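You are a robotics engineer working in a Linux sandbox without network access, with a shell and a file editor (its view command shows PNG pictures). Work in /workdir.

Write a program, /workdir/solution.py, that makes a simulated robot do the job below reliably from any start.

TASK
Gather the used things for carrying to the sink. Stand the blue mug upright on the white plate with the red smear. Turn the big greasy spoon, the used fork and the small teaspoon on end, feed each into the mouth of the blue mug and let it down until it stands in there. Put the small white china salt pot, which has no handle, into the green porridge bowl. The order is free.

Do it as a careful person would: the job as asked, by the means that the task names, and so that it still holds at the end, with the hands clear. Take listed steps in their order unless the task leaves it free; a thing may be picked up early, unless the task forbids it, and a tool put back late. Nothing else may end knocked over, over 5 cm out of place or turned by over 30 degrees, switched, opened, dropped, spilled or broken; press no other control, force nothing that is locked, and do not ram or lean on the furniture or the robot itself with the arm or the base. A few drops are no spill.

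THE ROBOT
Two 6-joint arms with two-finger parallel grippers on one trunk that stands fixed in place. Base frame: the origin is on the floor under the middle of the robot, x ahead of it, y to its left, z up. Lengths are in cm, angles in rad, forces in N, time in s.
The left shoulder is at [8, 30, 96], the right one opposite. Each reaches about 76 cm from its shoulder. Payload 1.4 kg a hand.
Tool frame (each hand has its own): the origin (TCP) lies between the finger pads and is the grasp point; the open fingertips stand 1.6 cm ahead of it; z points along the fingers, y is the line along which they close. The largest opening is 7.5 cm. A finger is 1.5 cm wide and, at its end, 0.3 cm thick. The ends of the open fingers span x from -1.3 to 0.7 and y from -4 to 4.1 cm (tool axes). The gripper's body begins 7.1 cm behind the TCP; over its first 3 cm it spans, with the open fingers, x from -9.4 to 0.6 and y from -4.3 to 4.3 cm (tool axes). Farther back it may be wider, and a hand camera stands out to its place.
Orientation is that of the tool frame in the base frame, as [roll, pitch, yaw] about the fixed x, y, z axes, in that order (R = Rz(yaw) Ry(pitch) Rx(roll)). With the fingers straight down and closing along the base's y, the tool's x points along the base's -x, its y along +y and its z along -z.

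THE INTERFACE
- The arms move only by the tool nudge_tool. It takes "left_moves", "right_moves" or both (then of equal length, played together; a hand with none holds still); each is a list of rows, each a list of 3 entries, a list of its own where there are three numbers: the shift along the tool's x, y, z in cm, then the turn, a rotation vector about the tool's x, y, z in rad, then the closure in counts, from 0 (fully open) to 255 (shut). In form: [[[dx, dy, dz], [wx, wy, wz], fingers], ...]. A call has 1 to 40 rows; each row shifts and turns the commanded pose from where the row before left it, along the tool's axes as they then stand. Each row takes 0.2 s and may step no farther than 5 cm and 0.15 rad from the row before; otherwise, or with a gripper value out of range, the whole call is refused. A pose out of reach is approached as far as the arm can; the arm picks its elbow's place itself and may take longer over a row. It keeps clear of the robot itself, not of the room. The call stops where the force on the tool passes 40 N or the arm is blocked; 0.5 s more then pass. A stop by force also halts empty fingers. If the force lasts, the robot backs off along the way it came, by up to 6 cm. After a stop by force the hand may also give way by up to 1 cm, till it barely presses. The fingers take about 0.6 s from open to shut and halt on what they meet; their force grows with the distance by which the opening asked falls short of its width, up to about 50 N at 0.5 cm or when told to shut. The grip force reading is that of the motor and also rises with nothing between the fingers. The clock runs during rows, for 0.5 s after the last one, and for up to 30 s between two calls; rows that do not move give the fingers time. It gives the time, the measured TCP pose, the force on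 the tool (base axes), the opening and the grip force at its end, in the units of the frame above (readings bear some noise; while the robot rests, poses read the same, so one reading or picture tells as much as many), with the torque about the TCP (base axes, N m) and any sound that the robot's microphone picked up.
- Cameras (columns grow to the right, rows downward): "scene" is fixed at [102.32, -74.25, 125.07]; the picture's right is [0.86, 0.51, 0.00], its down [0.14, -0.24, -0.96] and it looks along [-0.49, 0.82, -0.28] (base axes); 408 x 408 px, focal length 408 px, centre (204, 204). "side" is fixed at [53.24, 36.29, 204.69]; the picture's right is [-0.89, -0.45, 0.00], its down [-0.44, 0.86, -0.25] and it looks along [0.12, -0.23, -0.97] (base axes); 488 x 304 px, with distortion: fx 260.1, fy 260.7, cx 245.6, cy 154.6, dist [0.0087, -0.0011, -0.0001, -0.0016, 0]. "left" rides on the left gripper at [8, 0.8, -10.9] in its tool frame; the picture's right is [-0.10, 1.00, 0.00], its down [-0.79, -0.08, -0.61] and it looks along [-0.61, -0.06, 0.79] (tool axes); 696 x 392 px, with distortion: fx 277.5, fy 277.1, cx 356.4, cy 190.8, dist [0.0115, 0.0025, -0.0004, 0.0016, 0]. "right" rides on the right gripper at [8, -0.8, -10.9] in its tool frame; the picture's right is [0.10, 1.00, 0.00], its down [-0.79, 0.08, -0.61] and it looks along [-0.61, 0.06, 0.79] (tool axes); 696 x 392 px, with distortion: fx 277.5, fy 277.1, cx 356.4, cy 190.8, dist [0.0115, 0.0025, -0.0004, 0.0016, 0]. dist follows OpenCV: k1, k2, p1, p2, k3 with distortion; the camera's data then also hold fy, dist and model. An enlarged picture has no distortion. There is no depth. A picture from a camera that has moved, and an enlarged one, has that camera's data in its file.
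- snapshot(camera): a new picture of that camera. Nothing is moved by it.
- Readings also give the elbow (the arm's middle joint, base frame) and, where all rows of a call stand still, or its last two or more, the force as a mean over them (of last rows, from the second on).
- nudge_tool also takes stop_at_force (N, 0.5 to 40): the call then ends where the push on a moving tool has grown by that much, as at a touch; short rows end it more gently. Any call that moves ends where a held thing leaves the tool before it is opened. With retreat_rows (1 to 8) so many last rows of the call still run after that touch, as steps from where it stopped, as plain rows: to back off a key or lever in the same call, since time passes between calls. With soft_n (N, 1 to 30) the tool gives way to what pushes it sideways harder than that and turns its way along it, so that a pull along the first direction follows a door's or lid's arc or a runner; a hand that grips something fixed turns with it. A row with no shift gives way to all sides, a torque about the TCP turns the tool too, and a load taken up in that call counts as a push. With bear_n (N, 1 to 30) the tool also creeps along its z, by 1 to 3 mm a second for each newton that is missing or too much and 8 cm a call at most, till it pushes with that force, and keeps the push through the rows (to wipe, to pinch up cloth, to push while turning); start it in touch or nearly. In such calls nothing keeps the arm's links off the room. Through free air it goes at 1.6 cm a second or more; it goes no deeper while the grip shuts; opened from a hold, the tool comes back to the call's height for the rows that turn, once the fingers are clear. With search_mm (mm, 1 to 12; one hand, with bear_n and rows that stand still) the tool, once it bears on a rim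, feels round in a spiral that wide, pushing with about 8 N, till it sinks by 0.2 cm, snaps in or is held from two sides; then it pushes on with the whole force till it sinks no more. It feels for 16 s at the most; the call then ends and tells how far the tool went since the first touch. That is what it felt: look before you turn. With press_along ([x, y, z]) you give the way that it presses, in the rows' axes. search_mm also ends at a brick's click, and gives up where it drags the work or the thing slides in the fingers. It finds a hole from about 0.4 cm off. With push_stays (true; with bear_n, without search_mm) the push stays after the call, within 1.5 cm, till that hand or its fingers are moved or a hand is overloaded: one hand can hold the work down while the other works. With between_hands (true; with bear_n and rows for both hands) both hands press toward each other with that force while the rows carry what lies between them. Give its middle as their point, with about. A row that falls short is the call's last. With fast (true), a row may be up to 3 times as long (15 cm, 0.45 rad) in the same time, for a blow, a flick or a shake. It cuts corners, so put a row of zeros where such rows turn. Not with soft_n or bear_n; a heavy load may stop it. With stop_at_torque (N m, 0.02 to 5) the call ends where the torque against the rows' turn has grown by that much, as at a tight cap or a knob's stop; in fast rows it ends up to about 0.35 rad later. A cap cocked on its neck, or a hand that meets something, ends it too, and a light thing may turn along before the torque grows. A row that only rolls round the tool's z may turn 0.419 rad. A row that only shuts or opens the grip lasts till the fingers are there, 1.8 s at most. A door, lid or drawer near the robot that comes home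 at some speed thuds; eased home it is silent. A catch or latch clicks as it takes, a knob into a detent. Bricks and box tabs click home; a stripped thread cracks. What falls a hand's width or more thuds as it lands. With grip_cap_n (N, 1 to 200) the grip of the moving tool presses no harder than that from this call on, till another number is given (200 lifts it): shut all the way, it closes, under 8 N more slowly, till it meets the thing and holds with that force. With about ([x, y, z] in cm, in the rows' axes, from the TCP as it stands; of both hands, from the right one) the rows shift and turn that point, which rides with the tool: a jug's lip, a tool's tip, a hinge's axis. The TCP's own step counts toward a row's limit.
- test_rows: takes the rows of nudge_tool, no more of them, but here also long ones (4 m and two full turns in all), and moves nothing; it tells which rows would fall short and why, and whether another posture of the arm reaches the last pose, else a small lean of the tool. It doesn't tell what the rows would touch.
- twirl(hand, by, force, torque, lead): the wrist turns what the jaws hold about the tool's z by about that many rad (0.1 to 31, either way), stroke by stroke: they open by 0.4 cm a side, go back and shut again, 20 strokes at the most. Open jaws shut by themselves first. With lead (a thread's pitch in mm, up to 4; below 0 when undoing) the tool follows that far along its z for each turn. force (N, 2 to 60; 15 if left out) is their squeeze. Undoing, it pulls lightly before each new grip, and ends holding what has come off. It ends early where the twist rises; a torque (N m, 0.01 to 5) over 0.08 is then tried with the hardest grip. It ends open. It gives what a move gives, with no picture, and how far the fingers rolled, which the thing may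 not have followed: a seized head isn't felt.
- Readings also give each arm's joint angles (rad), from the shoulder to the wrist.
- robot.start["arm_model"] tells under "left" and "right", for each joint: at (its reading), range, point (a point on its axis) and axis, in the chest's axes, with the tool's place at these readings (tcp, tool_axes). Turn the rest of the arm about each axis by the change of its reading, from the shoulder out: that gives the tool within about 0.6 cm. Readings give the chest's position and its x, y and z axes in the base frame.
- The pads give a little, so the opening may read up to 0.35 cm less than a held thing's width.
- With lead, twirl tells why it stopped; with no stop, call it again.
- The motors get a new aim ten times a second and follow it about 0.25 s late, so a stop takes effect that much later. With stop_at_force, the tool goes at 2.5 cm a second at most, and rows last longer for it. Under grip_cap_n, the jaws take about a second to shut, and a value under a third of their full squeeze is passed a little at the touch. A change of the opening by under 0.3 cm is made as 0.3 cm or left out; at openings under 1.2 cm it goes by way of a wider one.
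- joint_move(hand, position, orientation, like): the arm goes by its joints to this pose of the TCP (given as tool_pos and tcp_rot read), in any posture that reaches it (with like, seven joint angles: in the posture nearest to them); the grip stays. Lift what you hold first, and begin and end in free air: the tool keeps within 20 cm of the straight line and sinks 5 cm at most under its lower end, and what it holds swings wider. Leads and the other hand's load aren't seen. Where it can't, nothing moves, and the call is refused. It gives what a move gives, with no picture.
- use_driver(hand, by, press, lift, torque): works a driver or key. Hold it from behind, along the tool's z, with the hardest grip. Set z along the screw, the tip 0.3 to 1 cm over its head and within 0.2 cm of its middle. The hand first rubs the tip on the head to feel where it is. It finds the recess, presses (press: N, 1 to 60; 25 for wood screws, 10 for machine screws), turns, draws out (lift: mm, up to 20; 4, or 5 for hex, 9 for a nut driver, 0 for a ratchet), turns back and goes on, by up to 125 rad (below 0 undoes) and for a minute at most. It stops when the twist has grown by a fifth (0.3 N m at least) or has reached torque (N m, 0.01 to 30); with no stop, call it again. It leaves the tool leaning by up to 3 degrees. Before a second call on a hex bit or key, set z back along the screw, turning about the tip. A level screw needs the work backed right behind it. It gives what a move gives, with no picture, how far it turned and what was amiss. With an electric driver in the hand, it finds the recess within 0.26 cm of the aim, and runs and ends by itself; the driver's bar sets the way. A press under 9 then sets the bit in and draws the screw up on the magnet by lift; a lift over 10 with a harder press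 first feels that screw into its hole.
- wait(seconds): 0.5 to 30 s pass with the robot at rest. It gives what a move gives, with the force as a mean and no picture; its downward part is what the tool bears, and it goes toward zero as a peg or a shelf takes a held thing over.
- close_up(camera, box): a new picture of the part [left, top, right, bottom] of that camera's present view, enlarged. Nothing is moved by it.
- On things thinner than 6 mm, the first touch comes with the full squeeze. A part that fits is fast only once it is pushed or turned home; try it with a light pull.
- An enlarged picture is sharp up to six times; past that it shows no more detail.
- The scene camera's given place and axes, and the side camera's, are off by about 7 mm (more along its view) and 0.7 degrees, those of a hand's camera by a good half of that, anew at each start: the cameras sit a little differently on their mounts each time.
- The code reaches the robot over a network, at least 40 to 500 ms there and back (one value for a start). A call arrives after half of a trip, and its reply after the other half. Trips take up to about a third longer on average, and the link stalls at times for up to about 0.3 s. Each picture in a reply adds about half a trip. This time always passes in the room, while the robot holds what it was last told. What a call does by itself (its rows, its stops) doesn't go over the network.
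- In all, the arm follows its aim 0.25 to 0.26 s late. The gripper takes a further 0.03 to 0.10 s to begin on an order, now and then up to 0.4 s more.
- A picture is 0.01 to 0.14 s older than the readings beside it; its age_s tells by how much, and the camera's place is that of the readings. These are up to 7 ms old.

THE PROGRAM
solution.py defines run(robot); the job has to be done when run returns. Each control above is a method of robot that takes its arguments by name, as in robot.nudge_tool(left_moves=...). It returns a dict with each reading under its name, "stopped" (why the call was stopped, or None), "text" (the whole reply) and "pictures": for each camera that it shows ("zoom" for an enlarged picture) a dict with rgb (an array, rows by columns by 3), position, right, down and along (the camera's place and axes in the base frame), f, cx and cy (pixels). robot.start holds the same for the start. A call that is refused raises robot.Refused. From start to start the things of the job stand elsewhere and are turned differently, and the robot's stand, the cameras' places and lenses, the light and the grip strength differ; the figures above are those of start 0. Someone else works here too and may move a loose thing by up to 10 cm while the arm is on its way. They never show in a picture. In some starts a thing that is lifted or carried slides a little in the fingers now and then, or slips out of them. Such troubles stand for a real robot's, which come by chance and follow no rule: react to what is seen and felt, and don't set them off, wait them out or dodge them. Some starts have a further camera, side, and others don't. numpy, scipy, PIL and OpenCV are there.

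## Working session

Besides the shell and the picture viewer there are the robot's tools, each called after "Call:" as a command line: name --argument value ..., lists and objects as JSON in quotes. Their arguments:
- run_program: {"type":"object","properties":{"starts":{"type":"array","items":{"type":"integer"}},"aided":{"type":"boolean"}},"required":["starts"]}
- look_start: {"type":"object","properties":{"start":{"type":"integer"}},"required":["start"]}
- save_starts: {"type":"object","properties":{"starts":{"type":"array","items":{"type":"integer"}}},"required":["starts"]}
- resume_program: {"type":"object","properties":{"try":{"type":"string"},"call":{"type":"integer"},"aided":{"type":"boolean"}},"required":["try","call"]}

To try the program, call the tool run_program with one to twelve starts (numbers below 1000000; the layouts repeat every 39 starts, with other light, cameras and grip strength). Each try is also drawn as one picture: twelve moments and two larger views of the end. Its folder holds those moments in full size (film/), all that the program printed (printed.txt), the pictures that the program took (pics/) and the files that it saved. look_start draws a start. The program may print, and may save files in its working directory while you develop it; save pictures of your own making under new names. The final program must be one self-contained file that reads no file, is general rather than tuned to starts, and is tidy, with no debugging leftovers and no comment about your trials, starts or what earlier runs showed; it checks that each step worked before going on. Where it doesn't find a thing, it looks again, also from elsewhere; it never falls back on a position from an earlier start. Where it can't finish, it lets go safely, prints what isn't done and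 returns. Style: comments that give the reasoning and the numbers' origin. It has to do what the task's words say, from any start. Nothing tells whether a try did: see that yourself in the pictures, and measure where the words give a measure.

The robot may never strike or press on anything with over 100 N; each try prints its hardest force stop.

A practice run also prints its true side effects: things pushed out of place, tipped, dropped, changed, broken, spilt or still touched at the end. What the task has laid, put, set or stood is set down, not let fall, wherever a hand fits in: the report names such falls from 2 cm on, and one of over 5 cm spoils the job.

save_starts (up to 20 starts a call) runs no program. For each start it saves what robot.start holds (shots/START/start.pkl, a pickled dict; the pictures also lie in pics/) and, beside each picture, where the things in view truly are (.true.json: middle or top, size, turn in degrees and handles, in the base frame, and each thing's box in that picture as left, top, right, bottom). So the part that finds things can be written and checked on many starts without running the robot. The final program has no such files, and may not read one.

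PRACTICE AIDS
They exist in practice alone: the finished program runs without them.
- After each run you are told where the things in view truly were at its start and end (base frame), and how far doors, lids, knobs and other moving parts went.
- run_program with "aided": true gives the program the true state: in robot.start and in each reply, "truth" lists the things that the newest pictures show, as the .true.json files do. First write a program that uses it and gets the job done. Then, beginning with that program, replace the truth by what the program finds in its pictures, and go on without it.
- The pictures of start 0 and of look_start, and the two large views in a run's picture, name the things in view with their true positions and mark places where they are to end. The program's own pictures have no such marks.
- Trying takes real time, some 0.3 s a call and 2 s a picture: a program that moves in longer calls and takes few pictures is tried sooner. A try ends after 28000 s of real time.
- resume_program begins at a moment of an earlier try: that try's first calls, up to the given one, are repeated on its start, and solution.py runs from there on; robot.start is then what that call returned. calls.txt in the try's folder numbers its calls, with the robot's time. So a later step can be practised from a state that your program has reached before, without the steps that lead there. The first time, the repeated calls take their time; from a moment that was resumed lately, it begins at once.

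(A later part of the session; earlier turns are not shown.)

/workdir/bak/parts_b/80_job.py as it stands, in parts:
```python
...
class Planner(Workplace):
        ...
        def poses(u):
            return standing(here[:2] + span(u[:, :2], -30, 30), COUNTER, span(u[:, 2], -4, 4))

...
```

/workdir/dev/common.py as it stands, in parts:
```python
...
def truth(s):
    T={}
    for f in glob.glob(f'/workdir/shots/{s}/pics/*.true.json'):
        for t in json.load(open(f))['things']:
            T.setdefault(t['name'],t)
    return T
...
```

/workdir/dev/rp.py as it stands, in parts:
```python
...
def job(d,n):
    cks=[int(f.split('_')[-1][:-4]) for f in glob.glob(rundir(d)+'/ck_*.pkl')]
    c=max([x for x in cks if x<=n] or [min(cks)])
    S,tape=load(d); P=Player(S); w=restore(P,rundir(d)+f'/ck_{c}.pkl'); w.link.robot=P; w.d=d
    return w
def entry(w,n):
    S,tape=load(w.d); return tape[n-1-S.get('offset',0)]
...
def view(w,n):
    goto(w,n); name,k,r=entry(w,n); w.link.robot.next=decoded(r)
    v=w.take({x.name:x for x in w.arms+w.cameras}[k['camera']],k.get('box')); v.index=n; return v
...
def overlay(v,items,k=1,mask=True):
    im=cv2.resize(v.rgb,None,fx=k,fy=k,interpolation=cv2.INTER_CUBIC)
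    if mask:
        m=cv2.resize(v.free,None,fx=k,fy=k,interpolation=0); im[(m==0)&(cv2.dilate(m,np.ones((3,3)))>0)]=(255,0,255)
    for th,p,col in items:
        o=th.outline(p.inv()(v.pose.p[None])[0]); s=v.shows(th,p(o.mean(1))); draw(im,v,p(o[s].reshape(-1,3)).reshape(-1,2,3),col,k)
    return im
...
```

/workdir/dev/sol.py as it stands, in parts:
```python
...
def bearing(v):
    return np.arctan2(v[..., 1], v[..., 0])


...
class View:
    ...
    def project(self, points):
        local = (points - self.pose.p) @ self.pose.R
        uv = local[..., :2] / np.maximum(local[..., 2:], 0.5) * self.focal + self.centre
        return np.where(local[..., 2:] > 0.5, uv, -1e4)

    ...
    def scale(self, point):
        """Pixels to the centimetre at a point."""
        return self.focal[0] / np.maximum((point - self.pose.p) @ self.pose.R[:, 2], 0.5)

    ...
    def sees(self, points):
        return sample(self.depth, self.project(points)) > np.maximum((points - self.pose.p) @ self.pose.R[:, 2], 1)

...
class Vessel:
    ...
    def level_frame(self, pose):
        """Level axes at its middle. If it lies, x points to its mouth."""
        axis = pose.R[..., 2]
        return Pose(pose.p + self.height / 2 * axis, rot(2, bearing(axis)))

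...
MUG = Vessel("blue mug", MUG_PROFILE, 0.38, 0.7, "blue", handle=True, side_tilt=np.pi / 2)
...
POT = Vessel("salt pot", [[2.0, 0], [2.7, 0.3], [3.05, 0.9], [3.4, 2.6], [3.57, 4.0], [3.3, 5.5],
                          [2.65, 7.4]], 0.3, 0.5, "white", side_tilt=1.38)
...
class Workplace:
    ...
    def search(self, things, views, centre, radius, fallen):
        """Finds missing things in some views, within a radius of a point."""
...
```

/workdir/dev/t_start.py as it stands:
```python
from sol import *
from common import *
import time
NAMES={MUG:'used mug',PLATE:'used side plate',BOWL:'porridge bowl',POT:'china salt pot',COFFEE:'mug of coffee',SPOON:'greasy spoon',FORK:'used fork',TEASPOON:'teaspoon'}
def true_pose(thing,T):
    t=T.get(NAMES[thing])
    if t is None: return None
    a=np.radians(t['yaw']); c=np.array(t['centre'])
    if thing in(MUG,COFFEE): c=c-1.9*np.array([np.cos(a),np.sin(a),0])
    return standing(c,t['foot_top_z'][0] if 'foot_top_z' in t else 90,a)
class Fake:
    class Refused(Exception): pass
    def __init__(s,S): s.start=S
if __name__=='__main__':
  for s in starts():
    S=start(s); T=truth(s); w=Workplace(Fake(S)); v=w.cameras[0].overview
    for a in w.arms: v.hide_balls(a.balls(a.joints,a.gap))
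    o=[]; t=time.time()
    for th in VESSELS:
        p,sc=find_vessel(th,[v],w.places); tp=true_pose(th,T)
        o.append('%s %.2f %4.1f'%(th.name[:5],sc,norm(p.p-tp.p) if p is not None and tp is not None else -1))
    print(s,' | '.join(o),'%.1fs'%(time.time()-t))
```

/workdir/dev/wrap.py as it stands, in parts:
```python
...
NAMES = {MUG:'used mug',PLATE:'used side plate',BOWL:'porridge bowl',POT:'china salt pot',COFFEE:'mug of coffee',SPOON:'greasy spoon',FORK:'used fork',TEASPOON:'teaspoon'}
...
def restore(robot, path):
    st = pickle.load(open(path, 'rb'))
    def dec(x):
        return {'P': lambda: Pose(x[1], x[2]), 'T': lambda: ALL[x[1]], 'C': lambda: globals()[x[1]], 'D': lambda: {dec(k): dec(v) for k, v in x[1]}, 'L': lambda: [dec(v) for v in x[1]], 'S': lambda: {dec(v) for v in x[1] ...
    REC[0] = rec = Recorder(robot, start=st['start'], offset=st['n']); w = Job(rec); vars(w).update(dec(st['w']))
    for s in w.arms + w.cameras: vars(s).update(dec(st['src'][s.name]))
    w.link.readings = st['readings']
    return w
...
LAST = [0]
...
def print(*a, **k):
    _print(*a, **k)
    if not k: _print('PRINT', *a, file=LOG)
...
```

```bash
cd /workdir/dev; export OMP_NUM_THREADS=1 OPENBLAS_NUM_THREADS=1; cat > t_fallen.py <<'E'
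from rp import *
for d,n,th,ranges in (('016_start90',71,POT,[(74,86),(139,148),(158,167)]),('016_start81',73,POT,[(76,88),(136,148)]),('016_start100',260,MUG,[(264,276)])):
    w=job(d,n); centre=w.poses[th].p; w.missing.add(th); ims=[]
    for lo,hi in ranges:
        vs=[view(w,k) for k in range(lo,hi+1) if entry(w,k)[0]!='nudge_tool']
        for drop in (0,1):
            w.missing.add(th); t=time.time(); V=[v for v in vs if not(drop and v.source.name=='side')]
            for v in V: v.vessels.pop(th,0)
            w.search([th],V,centre,12,True); p=w.poses[th]; T=w.truth[NAMES[th]]
            print(d,len(V),'missing' if th in w.missing else 'found','%.2f'%LAST[0],'mid',th.level_frame(p).p,'mouth %.0f tilt %.0f'%(np.degrees(bearing(p.R[:,2])),np.degrees(p.tilt)),'| true',T['centre'],T['yaw'],T['tilt'],'%.0fs'%(time.time()-t),flush=True)
        near=sorted([v for v in vs if v.sees(p(th.hull)).mean()>.9],key=lambda v:-v.scale(p.p))[:3]
        for v in near:
            c=v.project(th.level_frame(p).p[None])[0]; k=16/v.scale(p.p); im=overlay(v,[(th,p,(255,0,0))],k,False); c=(c*k).astype(int)
            ims.append(np.pad(im,((150,150),(150,150),(0,0)))[c[1]:c[1]+300,c[0]:c[0]+300])
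    cv2.imwrite('/tmp/f_%s.png'%d,np.hstack(ims[:6])[...,::-1])
ims=[cv2.imread(f) for f in sorted(glob.glob('/tmp/f_016*.png'))]; cv2.imwrite('m.png',np.vstack([np.pad(i,((0,0),(0,1800-i.shape[1]),(0,0))) for i in ims]))
E
sed -i 's/^    vars(w).update/XX/' wrap.py; (timeout 560 python3 t_dry.py all 0 > dry0.txt 2>&1 &) ; python3 t_fallen.py
```

```text
016_start90 8 found 0.76 mid [ 7.4  63.19 93.53] mouth 147 tilt 81 | true [6.8, 62.7, 93.5] 47.0 79 2s
016_start90 6 found 0.72 mid [ 7.5  63.11 93.51] mouth 148 tilt 78 | true [6.8, 62.7, 93.5] 47.0 79 3s
016_start90 5 found 0.71 mid [ 7.45 63.13 93.51] mouth 148 tilt 79 | true [6.8, 62.7, 93.5] 47.0 79 1s
016_start90 4 found 0.68 mid [ 7.47 63.13 93.5 ] mouth 148 tilt 79 | true [6.8, 62.7, 93.5] 47.0 79 1s
016_start90 5 found 0.78 mid [ 7.44 63.14 93.64] mouth 148 tilt 79 | true [6.8, 62.7, 93.5] 47.0 79 1s
016_start90 4 found 0.76 mid [ 7.5  63.12 93.66] mouth 148 tilt 79 | true [6.8, 62.7, 93.5] 47.0 79 1s
016_start81 8 found 0.81 mid [50.07 50.81 93.54] mouth -148 tilt 78 | true [50.4, 51.0, 93.5] -44.0 79 1s
016_start81 6 found 0.68 mid [50.07 50.8  93.56] mouth -150 tilt 80 | true [50.4, 51.0, 93.5] -44.0 79 1s
016_start81 8 found 0.72 mid [50.07 50.71 93.5 ] mouth -147 tilt 80 | true [50.4, 51.0, 93.5] -44.0 79 2s
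016_start81 6 found 0.71 mid [50.06 50.63 93.46] mouth -148 tilt 79 | true [50.4, 51.0, 93.5] -44.0 79 1s
016_start100 8 found 0.49 mid [ 38.95 -47.82  94.76] mouth -117 tilt 77 | true [37.4, -46.8, 94.5] 159.0 78 10s
016_start100 5 found 0.50 mid [ 38.93 -47.86  94.81] mouth -117 tilt 77 | true [37.4, -46.8, 94.5] 159.0 78 6s
```

View /workdir/dev/m.png

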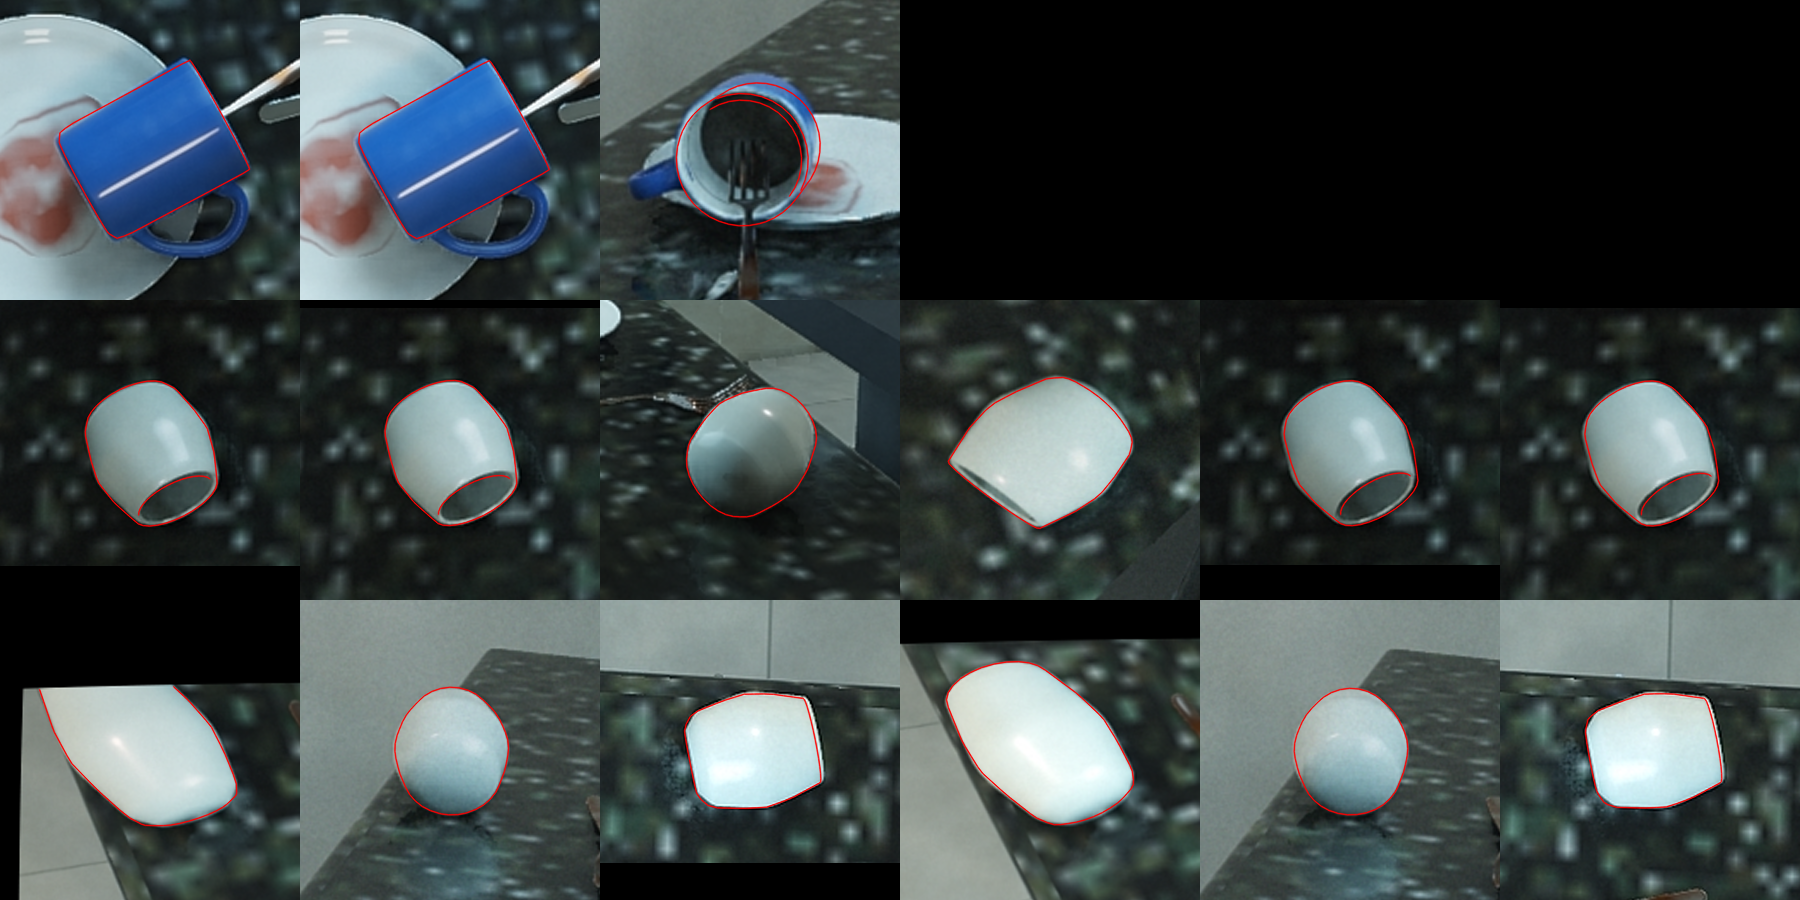

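```bash
cd /workdir; cat dev/dry0.txt | tail -80; ps aux | grep python | head; wc -l parts/*.py; cat dev/wrap.py
```

```text
agent     6217  0.0  0.0   7696  3216 ?        S    09:26   0:00 timeout 560 python3 t_dry.py all 0
agent     6243  0.0  0.0   4320  2592 ?        S    09:27   0:00 grep python
   157 parts/10_geometry.py
   268 parts/20_arm.py
   348 parts/30_view.py
   317 parts/40_things.py
    91 parts/50_plan.py
   396 parts/60_world.py
   143 parts/70_holds.py
   172 parts/80_job.py
   249 parts/90_run.py
  2141 total


# ======== development wrapper ========
import pickle, time, traceback, os
LOG = open('log.txt', 'w', buffering=1)
np.set_printoptions(suppress=True, linewidth=200)
def log(*a):
    print(*[np.round(x, 2) if isinstance(x, (float, np.ndarray, np.floating)) else x for x in a], file=LOG)
class Recorder:
    def __init__(self, robot, drop=(), start=None, offset=0):
        self.robot, self.Refused, self.tape, self.truth, self.offset = robot, robot.Refused, [], {}, offset
        start = start or robot.start
        self.start = dict(start, offset=offset); self.start['pictures'] = {k: v for k, v in start['pictures'].items() if k not in drop}
        self.note(robot.start)
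    def note(self, r):
        for t in r.get('truth') or []: self.truth[t['name']] = t
    def __getattr__(self, name):
        def call(**k):
            try: r = getattr(self.robot, name)(**k)
            except self.Refused as e:
                log('   REFUSED', name, e); self.tape.append((name, k, {})); raise
            self.tape.append((name, k, r)); self.note(r)
            odd = [l[:150] for l in r['text'].split('\n') if ':' not in l[:24] and 'joints allow' not in l and name == 'nudge_tool']
            if odd or r['stopped']: log('   !!', self.n(), r['stopped'], odd)
            return r
        return call
    def n(self): return len(self.tape) + self.offset
    def save(self):
        for _, _, r in self.tape:
            for p in r.get('pictures', {}).values(): p['rgb'] = cv2.imencode('.png', p['rgb'])[1]
        pickle.dump((self.start, self.tape), open('tape.pkl', 'wb'))
ALL = {t.name: t for t in VESSELS + CUTLERY}
NAMES = {MUG:'used mug',PLATE:'used side plate',BOWL:'porridge bowl',POT:'china salt pot',COFFEE:'mug of coffee',SPOON:'greasy spoon',FORK:'used fork',TEASPOON:'teaspoon'}
def ps(p): return '[%.2f %.2f %.2f y%.0f t%.1f]' % (*p.p, np.degrees(p.yaw), np.degrees(p.tilt))
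def fmt(x):
    if isinstance(x, Pose): return ps(x) if x.p.ndim == 1 else 'poses'
    if hasattr(x, 'name'): return x.name
    if isinstance(x, type): return x.__name__
    if isinstance(x, (tuple, list)): return '(' + ' '.join(fmt(y) for y in x[:6]) + ')'
    if isinstance(x, dict): return '{' + ' '.join(fmt(k) + ':' + fmt(v) for k, v in x.items()) + '}'
    if isinstance(x, (float, np.floating)): return '%.2f' % x
    if isinstance(x, np.ndarray): return str(np.round(x, 2)) if x.size < 10 else 'arr'
    if isinstance(x, View): return x.source.name[:2]
    if isinstance(x, (int, str, bool, np.bool_)) or x is None: return str(x)
    return type(x).__name__
DEPTH = [0]; REC = [None]
def traced(cls, *names, after=None):
    for name in names:
        def make(f, name):
            def g(self, *a, **k):
                d = '  ' * DEPTH[0]; DEPTH[0] += 1; n0 = REC[0].n()
                try: r = f(self, *a, **k)
                except Setback as e:
                    log(d + '%d %s%s SETBACK %s' % (n0, name, fmt(a), e)); raise
                finally: DEPTH[0] -= 1
                log(d + '%d-%d %s%s%s %s' % (n0, REC[0].n(), name, fmt(a), '' if r is None else ' -> ' + fmt(r), after(self, *a) if after else ''))
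                return r
            return g
        if hasattr(cls, name): setattr(cls, name, make(getattr(cls, name), name))
def checkpoint(w, tag=''):
    skip = ('link', 'arms', 'cameras', 'places')
    def enc(x):
        if isinstance(x, Pose): return ('P', np.array(x.p), np.array(x.R))
        if isinstance(x, (Vessel, Cutlery)): return ('T', x.name)
        if isinstance(x, type): return ('C', x.__name__)
        if isinstance(x, dict): return ('D', [(enc(k), enc(v)) for k, v in x.items()])
        if isinstance(x, (list, set)): return ('L' if isinstance(x, list) else 'S', [enc(v) for v in x])
        return ('V', x)
    st = dict(w=enc({k: v for k, v in vars(w).items() if k not in skip}), start=REC[0].start, n=REC[0].n(), readings={k: v for k, v in w.link.readings.items() if k != 'pictures'},
              src={s.name: enc({k: v for k, v in vars(s).items() if k not in ('link', 'overview')}) for s in w.arms + w.cameras})
    pickle.dump(st, open('ck_%d.pkl' % REC[0].n(), 'wb')); log('CHECKPOINT', REC[0].n(), tag)
def restore(robot, path):
    st = pickle.load(open(path, 'rb'))
    def dec(x):
        return {'P': lambda: Pose(x[1], x[2]), 'T': lambda: ALL[x[1]], 'C': lambda: globals()[x[1]], 'D': lambda: {dec(k): dec(v) for k, v in x[1]}, 'L': lambda: [dec(v) for v in x[1]], 'S': lambda: {dec(v) for v in x[1]}, 'V': lambda: x[1]}[x[0]]()
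    REC[0] = rec = Recorder(robot, start=st['start'], offset=st['n']); w = Job(rec); vars(w).update(dec(st['w']))
    for s in w.arms + w.cameras: vars(s).update(dec(st['src'][s.name]))
    w.link.readings = st['readings']
    return w
MID = {MUG: (1.9, 0, 4.72), COFFEE: (1.9, 0, 4.72), PLATE: (0, 0, 1), BOWL: (0, 0, 3.4), POT: (0, 0, 3.7), FORK: (0, 0, 1.1), SPOON: (0, 0, .9), TEASPOON: (0, 0, .7)}
def truth_of(thing, pose=None):
    t = REC[0].truth.get(NAMES[thing])
    if t and pose: return 'ERR %s y%s t%s' % ((pose(np.array([MID[thing]]))[0] - t['centre']).round(1), t['yaw'], t.get('tilt'))
    return '' if not t else 'TRUE %s y%s t%s' % (t['centre'], t['yaw'], t.get('tilt'))
traced(Arm, 'touch_down', after=lambda s, *a: 'at %s gap %.2f' % (ps(s.pose), s.gap))
traced(Arm, 'settle', after=lambda s, goal, *a: 'off %s %.1f' % ((s.pose.p - goal.p).round(2), np.degrees(norm((s.pose.inv() * goal).turn()))))
def _fim(self, thing, views, before=(), f=Job.find_in_mug):
    QUIET[0] = 1; f(self, thing, views, before); QUIET[0] = 0
    if thing in self.in_mug:
        p = self.poses[MUG] * self.in_mug[thing]; log('  ' * DEPTH[0] + 'in mug %.2f before %.2f' % (_presence0(thing, p, views), _presence0(thing, p, before)), truth_of(thing, p))
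    else: log('NOT IN MUG', thing.name, truth_of(thing))
Job.find_in_mug = _fim; _presence0 = presence
traced(Job, 'plan_grasp', 'plan_draw', 'take_hold', 'draw_mug_nearer', 'finish', 'plan_slide', 'plan_rest', 'pick_up', 'put_in', 'lay_aside', 'seek', 'watch', 'withdraw', 'recover')
traced(Job, 'plan_homing')
traced(Job, 'survey', after=lambda s: fmt(s.poses) + ' missing ' + fmt(list(s.missing)))
traced(Job, 'lower', after=lambda s, arm, *a: 'gap %.2f' % arm.gap)
LAST = [0]
def _presence(shape, pose, views, f=presence):
    LAST[0] = r = f(shape, pose, views)
    if not QUIET[0]: log('  ' * DEPTH[0] + 'presence', shape.name, ps(pose), r, ' '.join('%s:%.2f' % (v.source.name[:2], f(shape, pose, [v])) for v in views) if len(views) < 5 else '', truth_of(shape, pose))
    return r
presence = _presence; QUIET = [0]
traced(Job, 'measure_load', after=lambda s, arm, v: 'grasp p%s r%s gap %.2f' % (arm.grasp.p.round(2), np.degrees(arm.grasp.turn()).round(), arm.gap))
def _bring(self, thing, misses, f=Job.bring):
    checkpoint(self, thing.name); f(self, thing, misses)
    log('BROUGHT', thing.name, self.is_home(thing), 't', self.link.readings['t'], truth_of(thing), )
Job.bring = _bring
_print = print
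def print(*a, **k):
    _print(*a, **k)
    if not k: _print('PRINT', *a, file=LOG)
_run = run
def run(robot):
    t0 = time.time()
    try:
        if RESUME: restore(robot, RESUME).work()
        else:
            REC[0] = Recorder(robot, drop=DROP); _run(REC[0])
    except Exception:
        log(traceback.format_exc()); _print('CRASH')
    log('END', REC[0].n(), 'calls', time.time() - t0, 's real', time.process_time(), 's cpu'); REC[0].save()
RESUME, DROP = None, ()
```

```bash
cd /workdir; cat parts/00* parts/10_geometry.py parts/20_arm.py 2>/dev/null; ls parts
```

```text
"""Gathers the used things: mug onto the plate, cutlery into the mug, salt pot into the bowl.

Lengths are in cm, angles in rad, forces in N. The sizes of the hand and of the things were
measured in enlarged pictures.
"""
import cv2
import numpy as np
from scipy import fft, ndimage
from scipy.optimize import least_squares
from scipy.sparse.csgraph import dijkstra
from scipy.spatial import ConvexHull
from scipy.spatial.distance import cdist
from scipy.spatial.transform import Rotation

COUNTER = 90.0  # Height of the worktop. Touch, not this figure, ends each way down.
UP = np.array([0.0, 0.0, 1.0])
RANDOM = np.random.default_rng(1)


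class Setback(Exception):
    """A step did not work out; looking again and trying anew may cure it."""


# --------------------------------------------------------------------------------------------
# Geometry. Poses and points may carry leading axes, so that many are handled at once.
# --------------------------------------------------------------------------------------------

def rot(axis, angle):
    """Rotation matrices about the x (0), y (1) or z (2) axis."""
    angle = np.asarray(angle, float)
    j, k = (axis + 1) % 3, (axis + 2) % 3
    R = np.zeros(angle.shape + (3, 3))
    R[..., axis, axis] = 1
    R[..., j, j] = R[..., k, k] = np.cos(angle)
    R[..., k, j], R[..., j, k] = np.sin(angle), -np.sin(angle)
    return R


def vec(*parts):
    return np.stack(np.broadcast_arrays(*parts), -1).astype(float)


def norm(v):
    return np.sqrt((v * v).sum(-1))


def bearing(v):
    return np.arctan2(v[..., 1], v[..., 0])


def wrap(angle):
    return (angle + np.pi) % (2 * np.pi) - np.pi


def span(share, low, high):
    return low + share * (high - low)


def circle(radius, z=0.0, count=36):
    angle = np.linspace(0, 2 * np.pi, count + 1)
    return vec(radius * np.cos(angle), radius * np.sin(angle), z)


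def grid(*axes):
    """All combinations of the given values, one array for each axis."""
    return [a.ravel() for a in np.meshgrid(*axes, indexing="ij")]


def subdivide(line, step):
    """Evenly spaced points along a polyline."""
    line = np.asarray(line, float)
    run = np.r_[0, np.cumsum(norm(np.diff(line, axis=0)))]
    at = np.linspace(0, run[-1], int(run[-1] / step) + 2)
    return vec(*[np.interp(at, run, column) for column in line.T])


def segments(*lines):
    """The pieces of some polylines, as pairs of points."""
    return np.concatenate([np.stack([line[:-1], line[1:]], 1) for line in lines])


class Pose:
    def __init__(self, p=(0, 0, 0), R=np.eye(3)):
        p, R = np.asarray(p, float), np.asarray(R, float)
        shape = np.broadcast_shapes(p.shape[:-1], R.shape[:-2])
        self.p, self.R = np.broadcast_to(p, shape + (3,)), np.broadcast_to(R, shape + (3, 3))

    @staticmethod
    def of(v):
        """From a shift and a rotation vector."""
        return Pose(v[..., :3], Rotation.from_rotvec(v[..., 3:]).as_matrix())

    def __mul__(self, other):
        return Pose(self.p + (self.R @ other.p[..., None])[..., 0], self.R @ other.R)

    def __call__(self, points):
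        return points @ np.swapaxes(self.R, -1, -2) + self.p[..., None, :]

    def __getitem__(self, index):
        return Pose(self.p[index], self.R[index])

    def inv(self):
        back = np.swapaxes(self.R, -1, -2)
        return Pose(-(back @ self.p[..., None])[..., 0], back)

    def shifted(self, by):
        return Pose(self.p + by, self.R)

    def turn(self):
        return Rotation.from_matrix(np.array(self.R)).as_rotvec()

    def towards(self, goal, share):
        """Poses on the straight way to another one."""
        share = np.asarray(share)[..., None]
        turn = Rotation.from_rotvec(share * (self.inv() * goal).turn()).as_matrix()
        return Pose(self.p + share * (goal.p - self.p), self.R @ turn)

    @property
    def yaw(self):
        return bearing(self.R[..., 0])

    @property
    def tilt(self):
        return np.arccos(np.clip(self.R[..., 2, 2], -1, 1))

    @property
    def toppled(self):
        return self.tilt > 0.8


def standing(xy, z=COUNTER, yaw=0.0):
    xy = np.asarray(xy)
    return Pose(vec(xy[..., 0], xy[..., 1], z), rot(2, yaw))


def pointing(yaw, tilt):
    """Tool axes with level jaws, the fingers raised from straight down toward a bearing."""
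    return rot(2, yaw) @ rot(1, np.pi - np.asarray(tilt))


def placed(R, point, at):
    """The poses with the given axes that bring a point of a body to some places."""
    return Pose(at - (R @ np.asarray(point, float)[..., None])[..., 0], R)


def carry_balls(pose, balls):
    """Balls are rows of x, y, z, radius. They stand in for bodies in tests of clearance."""
    centres = pose(balls[:, :3])
    radii = np.broadcast_to(balls[:, 3:], centres.shape[:-1] + (1,))
    return np.concatenate([centres, radii], -1)


def ball_distance(points, balls):
    flat = points.reshape(-1, 3)
    batches = np.array_split(flat, len(flat) // 1000 + 1)  # All at once would take too much memory.
    nearest = [(cdist(batch, balls[:, :3]) - balls[:, 3]).min(1) for batch in batches]
    return np.concatenate(nearest).reshape(points.shape[:-1])


# --------------------------------------------------------------------------------------------
# The arms
# --------------------------------------------------------------------------------------------

# Link sizes and joint ranges are those of robot.start["arm_model"], without its idle joint.
SHOULDER_OUT, UPPER_ARM, FOREARM, WRIST, FOREARM_BEND = 2.0, 26.4, 25.23, 7.4, 0.24
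WRIST_TO_TCP = np.array([4.4, 0.0, 16.63])
JOINT_LOW = np.array([-2.58, -1.535, 0.035, -1.535, 0.035, -2.059])
JOINT_HIGH = np.array([3.01, 2.059, 3.054, 1.535, 3.106, 2.059])
# Friction leaves each joint up to half a degree behind its command. About half of that is
# added in the direction of travel; all of it would make small corrections overshoot.
FRICTION_LAG = np.radians([0.08, 0.3, 0.22, 0.25, 0.2, 0.15])
FULL_GAP = 7.5

# One finger (y counts from its pad) and the rest of the hand, as balls in the tool frame.
FINGER_TIP = np.array([[0.2, 0.15, 1.35, 0.3], [-0.8, 0.15, 1.35, 0.3], [0.2, 0.4, -0.3, 0.5],
                       [-1.9, 0.4, -0.3, 0.5], [0.2, 0.8, -2.2, 0.8], [-3.0, 0.7, -2.2, 0.8]])
FINGER_ROOT = np.array([[x, 1.3, -5.0, 1.4] for x in (-0.1, -3.0, -5.9, -8.7)])
HAND_BODY = np.array([[x, y, -7.9, 1.7] for x in (-0.9, -4.4, -8.2) for y in (-3.0, 0.0, 3.0)]
                     + [[-4.4, 0, z, 3.3] for z in (-11, -15, -19)]
                     + [[x, 0, -12.0, 0.9] for x in (1.5, 4.0, 6.0)]
                     + [[8.9, y, -11.8, 1.6] for y in (-1.0, 1.0)])
TIP_COUNT, LINK_COUNT = 2 * len(FINGER_TIP), 10


def hand_balls(gap):
    """The hand at an opening; the first TIP_COUNT balls are the ends of the fingers."""
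    return np.vstack([(part + [0, gap / 2, 0, 0]) * [1, side, 1, 1]
                      for part in (FINGER_TIP, FINGER_ROOT) for side in (1, -1)] + [HAND_BODY])


def picture_pose(picture):
    axes = np.stack([picture["right"], picture["down"], picture["along"]], 1)
    return Pose(picture["position"], Rotation.from_matrix(axes).as_matrix())


class Link:
    """The robot's controls, and its latest readings."""

    def __init__(self, robot):
        self.robot, self.readings = robot, robot.start

    def call(self, control, **arguments):
        try:
            reply = getattr(self.robot, control)(**arguments)
        except self.robot.Refused as refusal:
            raise Setback(f"{control} was refused: {refusal}")
        if "t" in reply:
            self.readings = reply
        return reply


class Arm:
    """Kinematics and motion of one arm.

    "Read" poses are those that the motors report. The hand is truly up to several degrees off
    them, mostly by constant amounts; fk and ik allow for that once `error` has been fitted.
    """

    # Expected size of the errors: joint zeros, then shift and turn of the hand and of the base.
    ERROR_SIZE = np.r_[np.radians([0.4, 0.8, 1, 2.2, 1.8, 1.8]), 0.12, 0.1, 0.2, np.radians([0.5] * 3),
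                       0.7, 0.4, 0.4, np.radians([0.5, 1, 0.1])]

    def __init__(self, link, name):
        self.link, self.name = link, name
        start = link.readings
        model = start["arm_model"][name]
        self.sign = np.sign(model["axis"][0][2])  # The two arms mirror each other.
        self.base = np.add(start["chest position"], model["point"][0][:2] + model["point"][1][2:])
        self.given_mount = self.read_pose.inv() * picture_pose(start["pictures"][name])
        self.mount = self.given_mount
        self.set_error(np.zeros(18))
        self.heading = np.zeros(6)  # The way each joint last moved.
        self.closure = 0
        self.load = self.hold = self.grasp = None  # The thing in the jaws, how, and its pose there.
        self.taken_from = None  # The pose that the load had before.
        self.overview = View(self, start["pictures"][name])

    def set_error(self, error):
        self.error, self.twist = error, Pose.of(error[6:12])
        self.stand = Pose(self.base) * Pose.of(error[12:]) * Pose(-self.base)

    def reading(self, what):
        return self.link.readings[f"{self.name}_{what}"]

    @property
    def read_pose(self):
        turn = Rotation.from_euler("xyz", self.reading("tcp_rot"))
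        return Pose(self.reading("tool_pos"), turn.as_matrix())

    @property
    def joints(self):
        return self.read_ik(self.read_pose)[0]

    @property
    def pose(self):
        return self.fk(self.joints)

    @property
    def gap(self):
        return self.reading("finger_gap")

    def chain(self, q):
        """Shoulder, elbow, the wrist's pitch joint and its centre, and the axes before the roll."""
        yaw = self.sign * q[..., 0]
        out = vec(np.cos(yaw), np.sin(yaw), 0)
        pitch = q[..., 1:4].sum(-1)
        points = [self.base + SHOULDER_OUT * out]
        for length, angle in ((UPPER_ARM, q[..., 1]),
                              (FOREARM, q[..., 1] + q[..., 2] - FOREARM_BEND), (WRIST, pitch)):
            angle = np.asarray(angle)[..., None]
            points.append(points[-1] + length * (np.sin(angle) * out + np.cos(angle) * UP))
        return points, rot(2, yaw) @ rot(1, pitch) @ rot(0, self.sign * (q[..., 4] - np.pi / 2))

    def read_fk(self, q):
        points, R = self.chain(q)
        R = R @ rot(2, self.sign * q[..., 5])
        return Pose(points[-1] + R @ WRIST_TO_TCP, R)

    def read_ik(self, pose, offset=0.0):
        """Joint angles, and their least distance from a limit (below 0: out of reach)."""
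        wrist = pose.p - pose.R @ WRIST_TO_TCP - self.base
        yaw = bearing(wrist)
        R = rot(2, -yaw) @ pose.R
        pitch = wrap(np.arctan2(R[..., 0, 2], R[..., 2, 2]) - 2) + 2
        out = norm(wrist[..., :2]) - SHOULDER_OUT - WRIST * np.sin(pitch)
        up = wrist[..., 2] - WRIST * np.cos(pitch)
        cosine = (out ** 2 + up ** 2 - UPPER_ARM ** 2 - FOREARM ** 2) / (2 * UPPER_ARM * FOREARM)
        bend = np.arccos(np.clip(cosine, -1, 1))
        shoulder = np.arctan2(out, up) - np.arctan2(FOREARM * np.sin(bend),
                                                    UPPER_ARM + FOREARM * np.cos(bend))
        elbow = bend + FOREARM_BEND
        q = vec(self.sign * yaw, shoulder, elbow, pitch - shoulder - elbow,
                np.pi / 2 - self.sign * np.arcsin(np.clip(R[..., 1, 2], -1, 1)),
                self.sign * np.arctan2(R[..., 1, 0], R[..., 1, 1])) - offset
        # At full stretch the arm wanders, so its last 0.4 cm are left alone; 1 cm counts like 0.06 rad.
        return q, np.minimum(np.minimum(q - JOINT_LOW, JOINT_HIGH - q).min(-1), 0.75 * (0.97 - cosine))

    def fk(self, q):
        return self.stand * self.read_fk(q + self.error[:6]) * self.twist

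    def ik(self, pose):
        return self.read_ik(self.stand.inv() * pose * self.twist.inv(), self.error[:6])

    def ik_leaning(self, poses):
        """Like ik, for a row of poses. Where one is just out of reach, the tool leans as little as it must."""
        leans, plane = np.linspace(-0.2, 0.2, 41), rot(2, bearing(poses.p - self.base))[:, None]
        q, margin = self.ik(Pose(poses.p[:, None], plane @ rot(1, leans) @ plane.swapaxes(-1, -2) @ poses.R[:, None]))
        best = np.arange(len(q)), (np.minimum(margin, 0.02) - 0.1 * np.abs(leans)).argmax(1)
        return q[best], margin[best]

    def camera_pose(self, given):
        return self.fk(self.read_ik(given * self.given_mount.inv())[0]) * self.mount

    def preview(self):
        """A view with the camera's present place, to work out what it would show."""
        self.overview.given = self.read_pose * self.given_mount
        self.overview.locate()
        return self.overview

    def balls(self, q, gap):
        """The hand, then LINK_COUNT balls for wrist and forearm, the last three for the upper arm."""
        (shoulder, elbow, pitch, centre), R = self.chain(q + self.error[:6])
        # The forearm is cranked: it leaves the elbow's housing 6 cm off the joint's axis.
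        crank = elbow - 6 * (rot(2, self.sign * q[..., 0]) @ rot(1, q[..., 1] + q[..., 2]))[..., 0]
        links = [centre - 6.5 * R[..., 0], pitch, elbow]
        links += [crank + share * (pitch - crank) for share in (0.1, 0.33, 0.56, 0.78)]
        links += [shoulder + share * (elbow - shoulder) for share in (0.25, 0.5, 0.75)]
        links = self.stand(np.stack(links, -2))
        links = np.concatenate([links, np.full(links.shape[:-1] + (1,), 4.5)], -1)
        return np.concatenate([carry_balls(self.fk(q), hand_balls(gap)), links], -2)

    def send(self, rows, **options):
        reply = self.link.call("nudge_tool", **{f"{self.name}_moves": rows}, **options)
        if reply["stopped"]:
            self.heading = np.zeros(6)
            raise Setback(f"the {self.name} arm was stopped: {reply['stopped']}")

    def follow(self, path, speed=3.5, **options):
        """Goes along a path of joint angles, at `speed` cm a row, easing in and out."""
        path = subdivide(np.vstack([self.joints, path]), 0.01)
        poses = self.read_fk(path)
        steps = poses[:-1].inv() * poses[1:]
        # A turn counts by a lever of 26 cm: 3.5 cm a row then keep it under the 0.15 rad allowed.
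        effort = np.r_[0, np.cumsum(np.maximum(norm(steps.p), 26 * norm(steps.turn())))] / speed
        calls = int(effort[-1] / 35) + 1
        for call in range(calls):
            count = int(np.ceil(effort[-1] / calls))
            count += 2 if count > 2 else 0
            pace = np.minimum(np.minimum(np.arange(count), np.arange(count)[::-1]) + 1, 3)
            at = effort[-1] * (call + np.cumsum(pace) / max(pace.sum(), 1)) / calls
            last = self.joints
            commands = [last + FRICTION_LAG * self.heading]
            for q in vec(*[np.interp(at, effort, column) for column in path.T]):
                self.heading = np.clip(self.heading + (q - last) / 0.0015, -1, 1)
                commands.append(q + FRICTION_LAG * self.heading)
                last = q
            poses = self.read_fk(np.array(commands + commands[-1:]))
            steps = poses[:-1].inv() * poses[1:]
            turns = steps.turn()
            turns *= np.minimum(1, 0.149 / np.maximum(norm(turns), 1e-9))[:, None]
            self.send([[p.tolist(), w.tolist(), self.closure] for p, w in zip(steps.p, turns)],
                      **options)

    def glide(self, goal, speed=1.5, **options):
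        """Moves the tool along a straight line."""
        q, margin = self.ik_leaning(self.pose.towards(goal, np.linspace(0.05, 1, 20)))
        if margin.min() < -0.04:
            raise Setback(f"the {self.name} arm cannot reach along its way")
        self.follow(q, speed, **options)

    def settle(self, goal, within=0.2):
        """Corrects what friction and sag leave, till the readings show the hand at its goal."""
        q = self.ik_leaning(goal[None])[0][0]
        for _ in range(7):
            off = self.pose.inv() * self.fk(q)
            if norm(off.p) < within and norm(off.turn()) < 0.1 * within:
                break
            # A joint that is nearly there is left alone, or it would only jump to the other side.
            self.follow(np.where(np.abs(q - self.joints) > 0.0015, q, self.joints), 1.0)

    def move(self, goal, within=0.2):
        self.glide(goal, 1.0)
        self.settle(goal, within)

    def still(self, gap):
        self.closure = int(np.clip(round(255 * (1 - gap / FULL_GAP)), 0, 255))
        return [[0, 0, 0], [0, 0, 0], self.closure]

    def open_to(self, gap):
        self.send([self.still(gap), self.still(gap)])

    def grips(self):
        return self.hold.widths[0] < self.gap < self.hold.widths[1]

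    def let_go(self):
        """Opens the jaws, and backs out the way they came."""
        hold = self.hold
        self.open_to(hold.opening)
        self.hold = None
        self.glide(self.pose.shifted(hold.way_out(self.pose, self.pose * self.grasp)), 1.0)

    def touch_down(self, force, distance, then=()):
        """Sinks till it bears on something some way below, then moves the jaws to the given gaps."""
        rows = [[[0, 0, 0], [0, 0, 0], self.closure]] * int(4 + distance / 0.3)  # 1.6 cm/s in free air.
        self.send(rows + [self.still(gap) for gap in then], bear_n=force,
                  press_along=(-UP @ self.pose.R).tolist())
        self.heading = np.zeros(6)


class FixedCamera:
    ERROR_SIZE = np.r_[0.5, 0.5, 0.9, np.radians([0.5] * 3)]  # As given for their mounts.

    def __init__(self, name, picture):
        self.name, self.error = name, np.zeros(6)
        self.overview = View(self, picture)

    def set_error(self, error):
        self.error = error

    def camera_pose(self, given):
        return given * Pose.of(self.error)

    def preview(self):
        self.overview.locate()
        return self.overview
10_geometry.py
20_arm.py
30_view.py
40_things.py
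50_plan.py
60_world.py
70_holds.py
80_job.py
90_run.py
```

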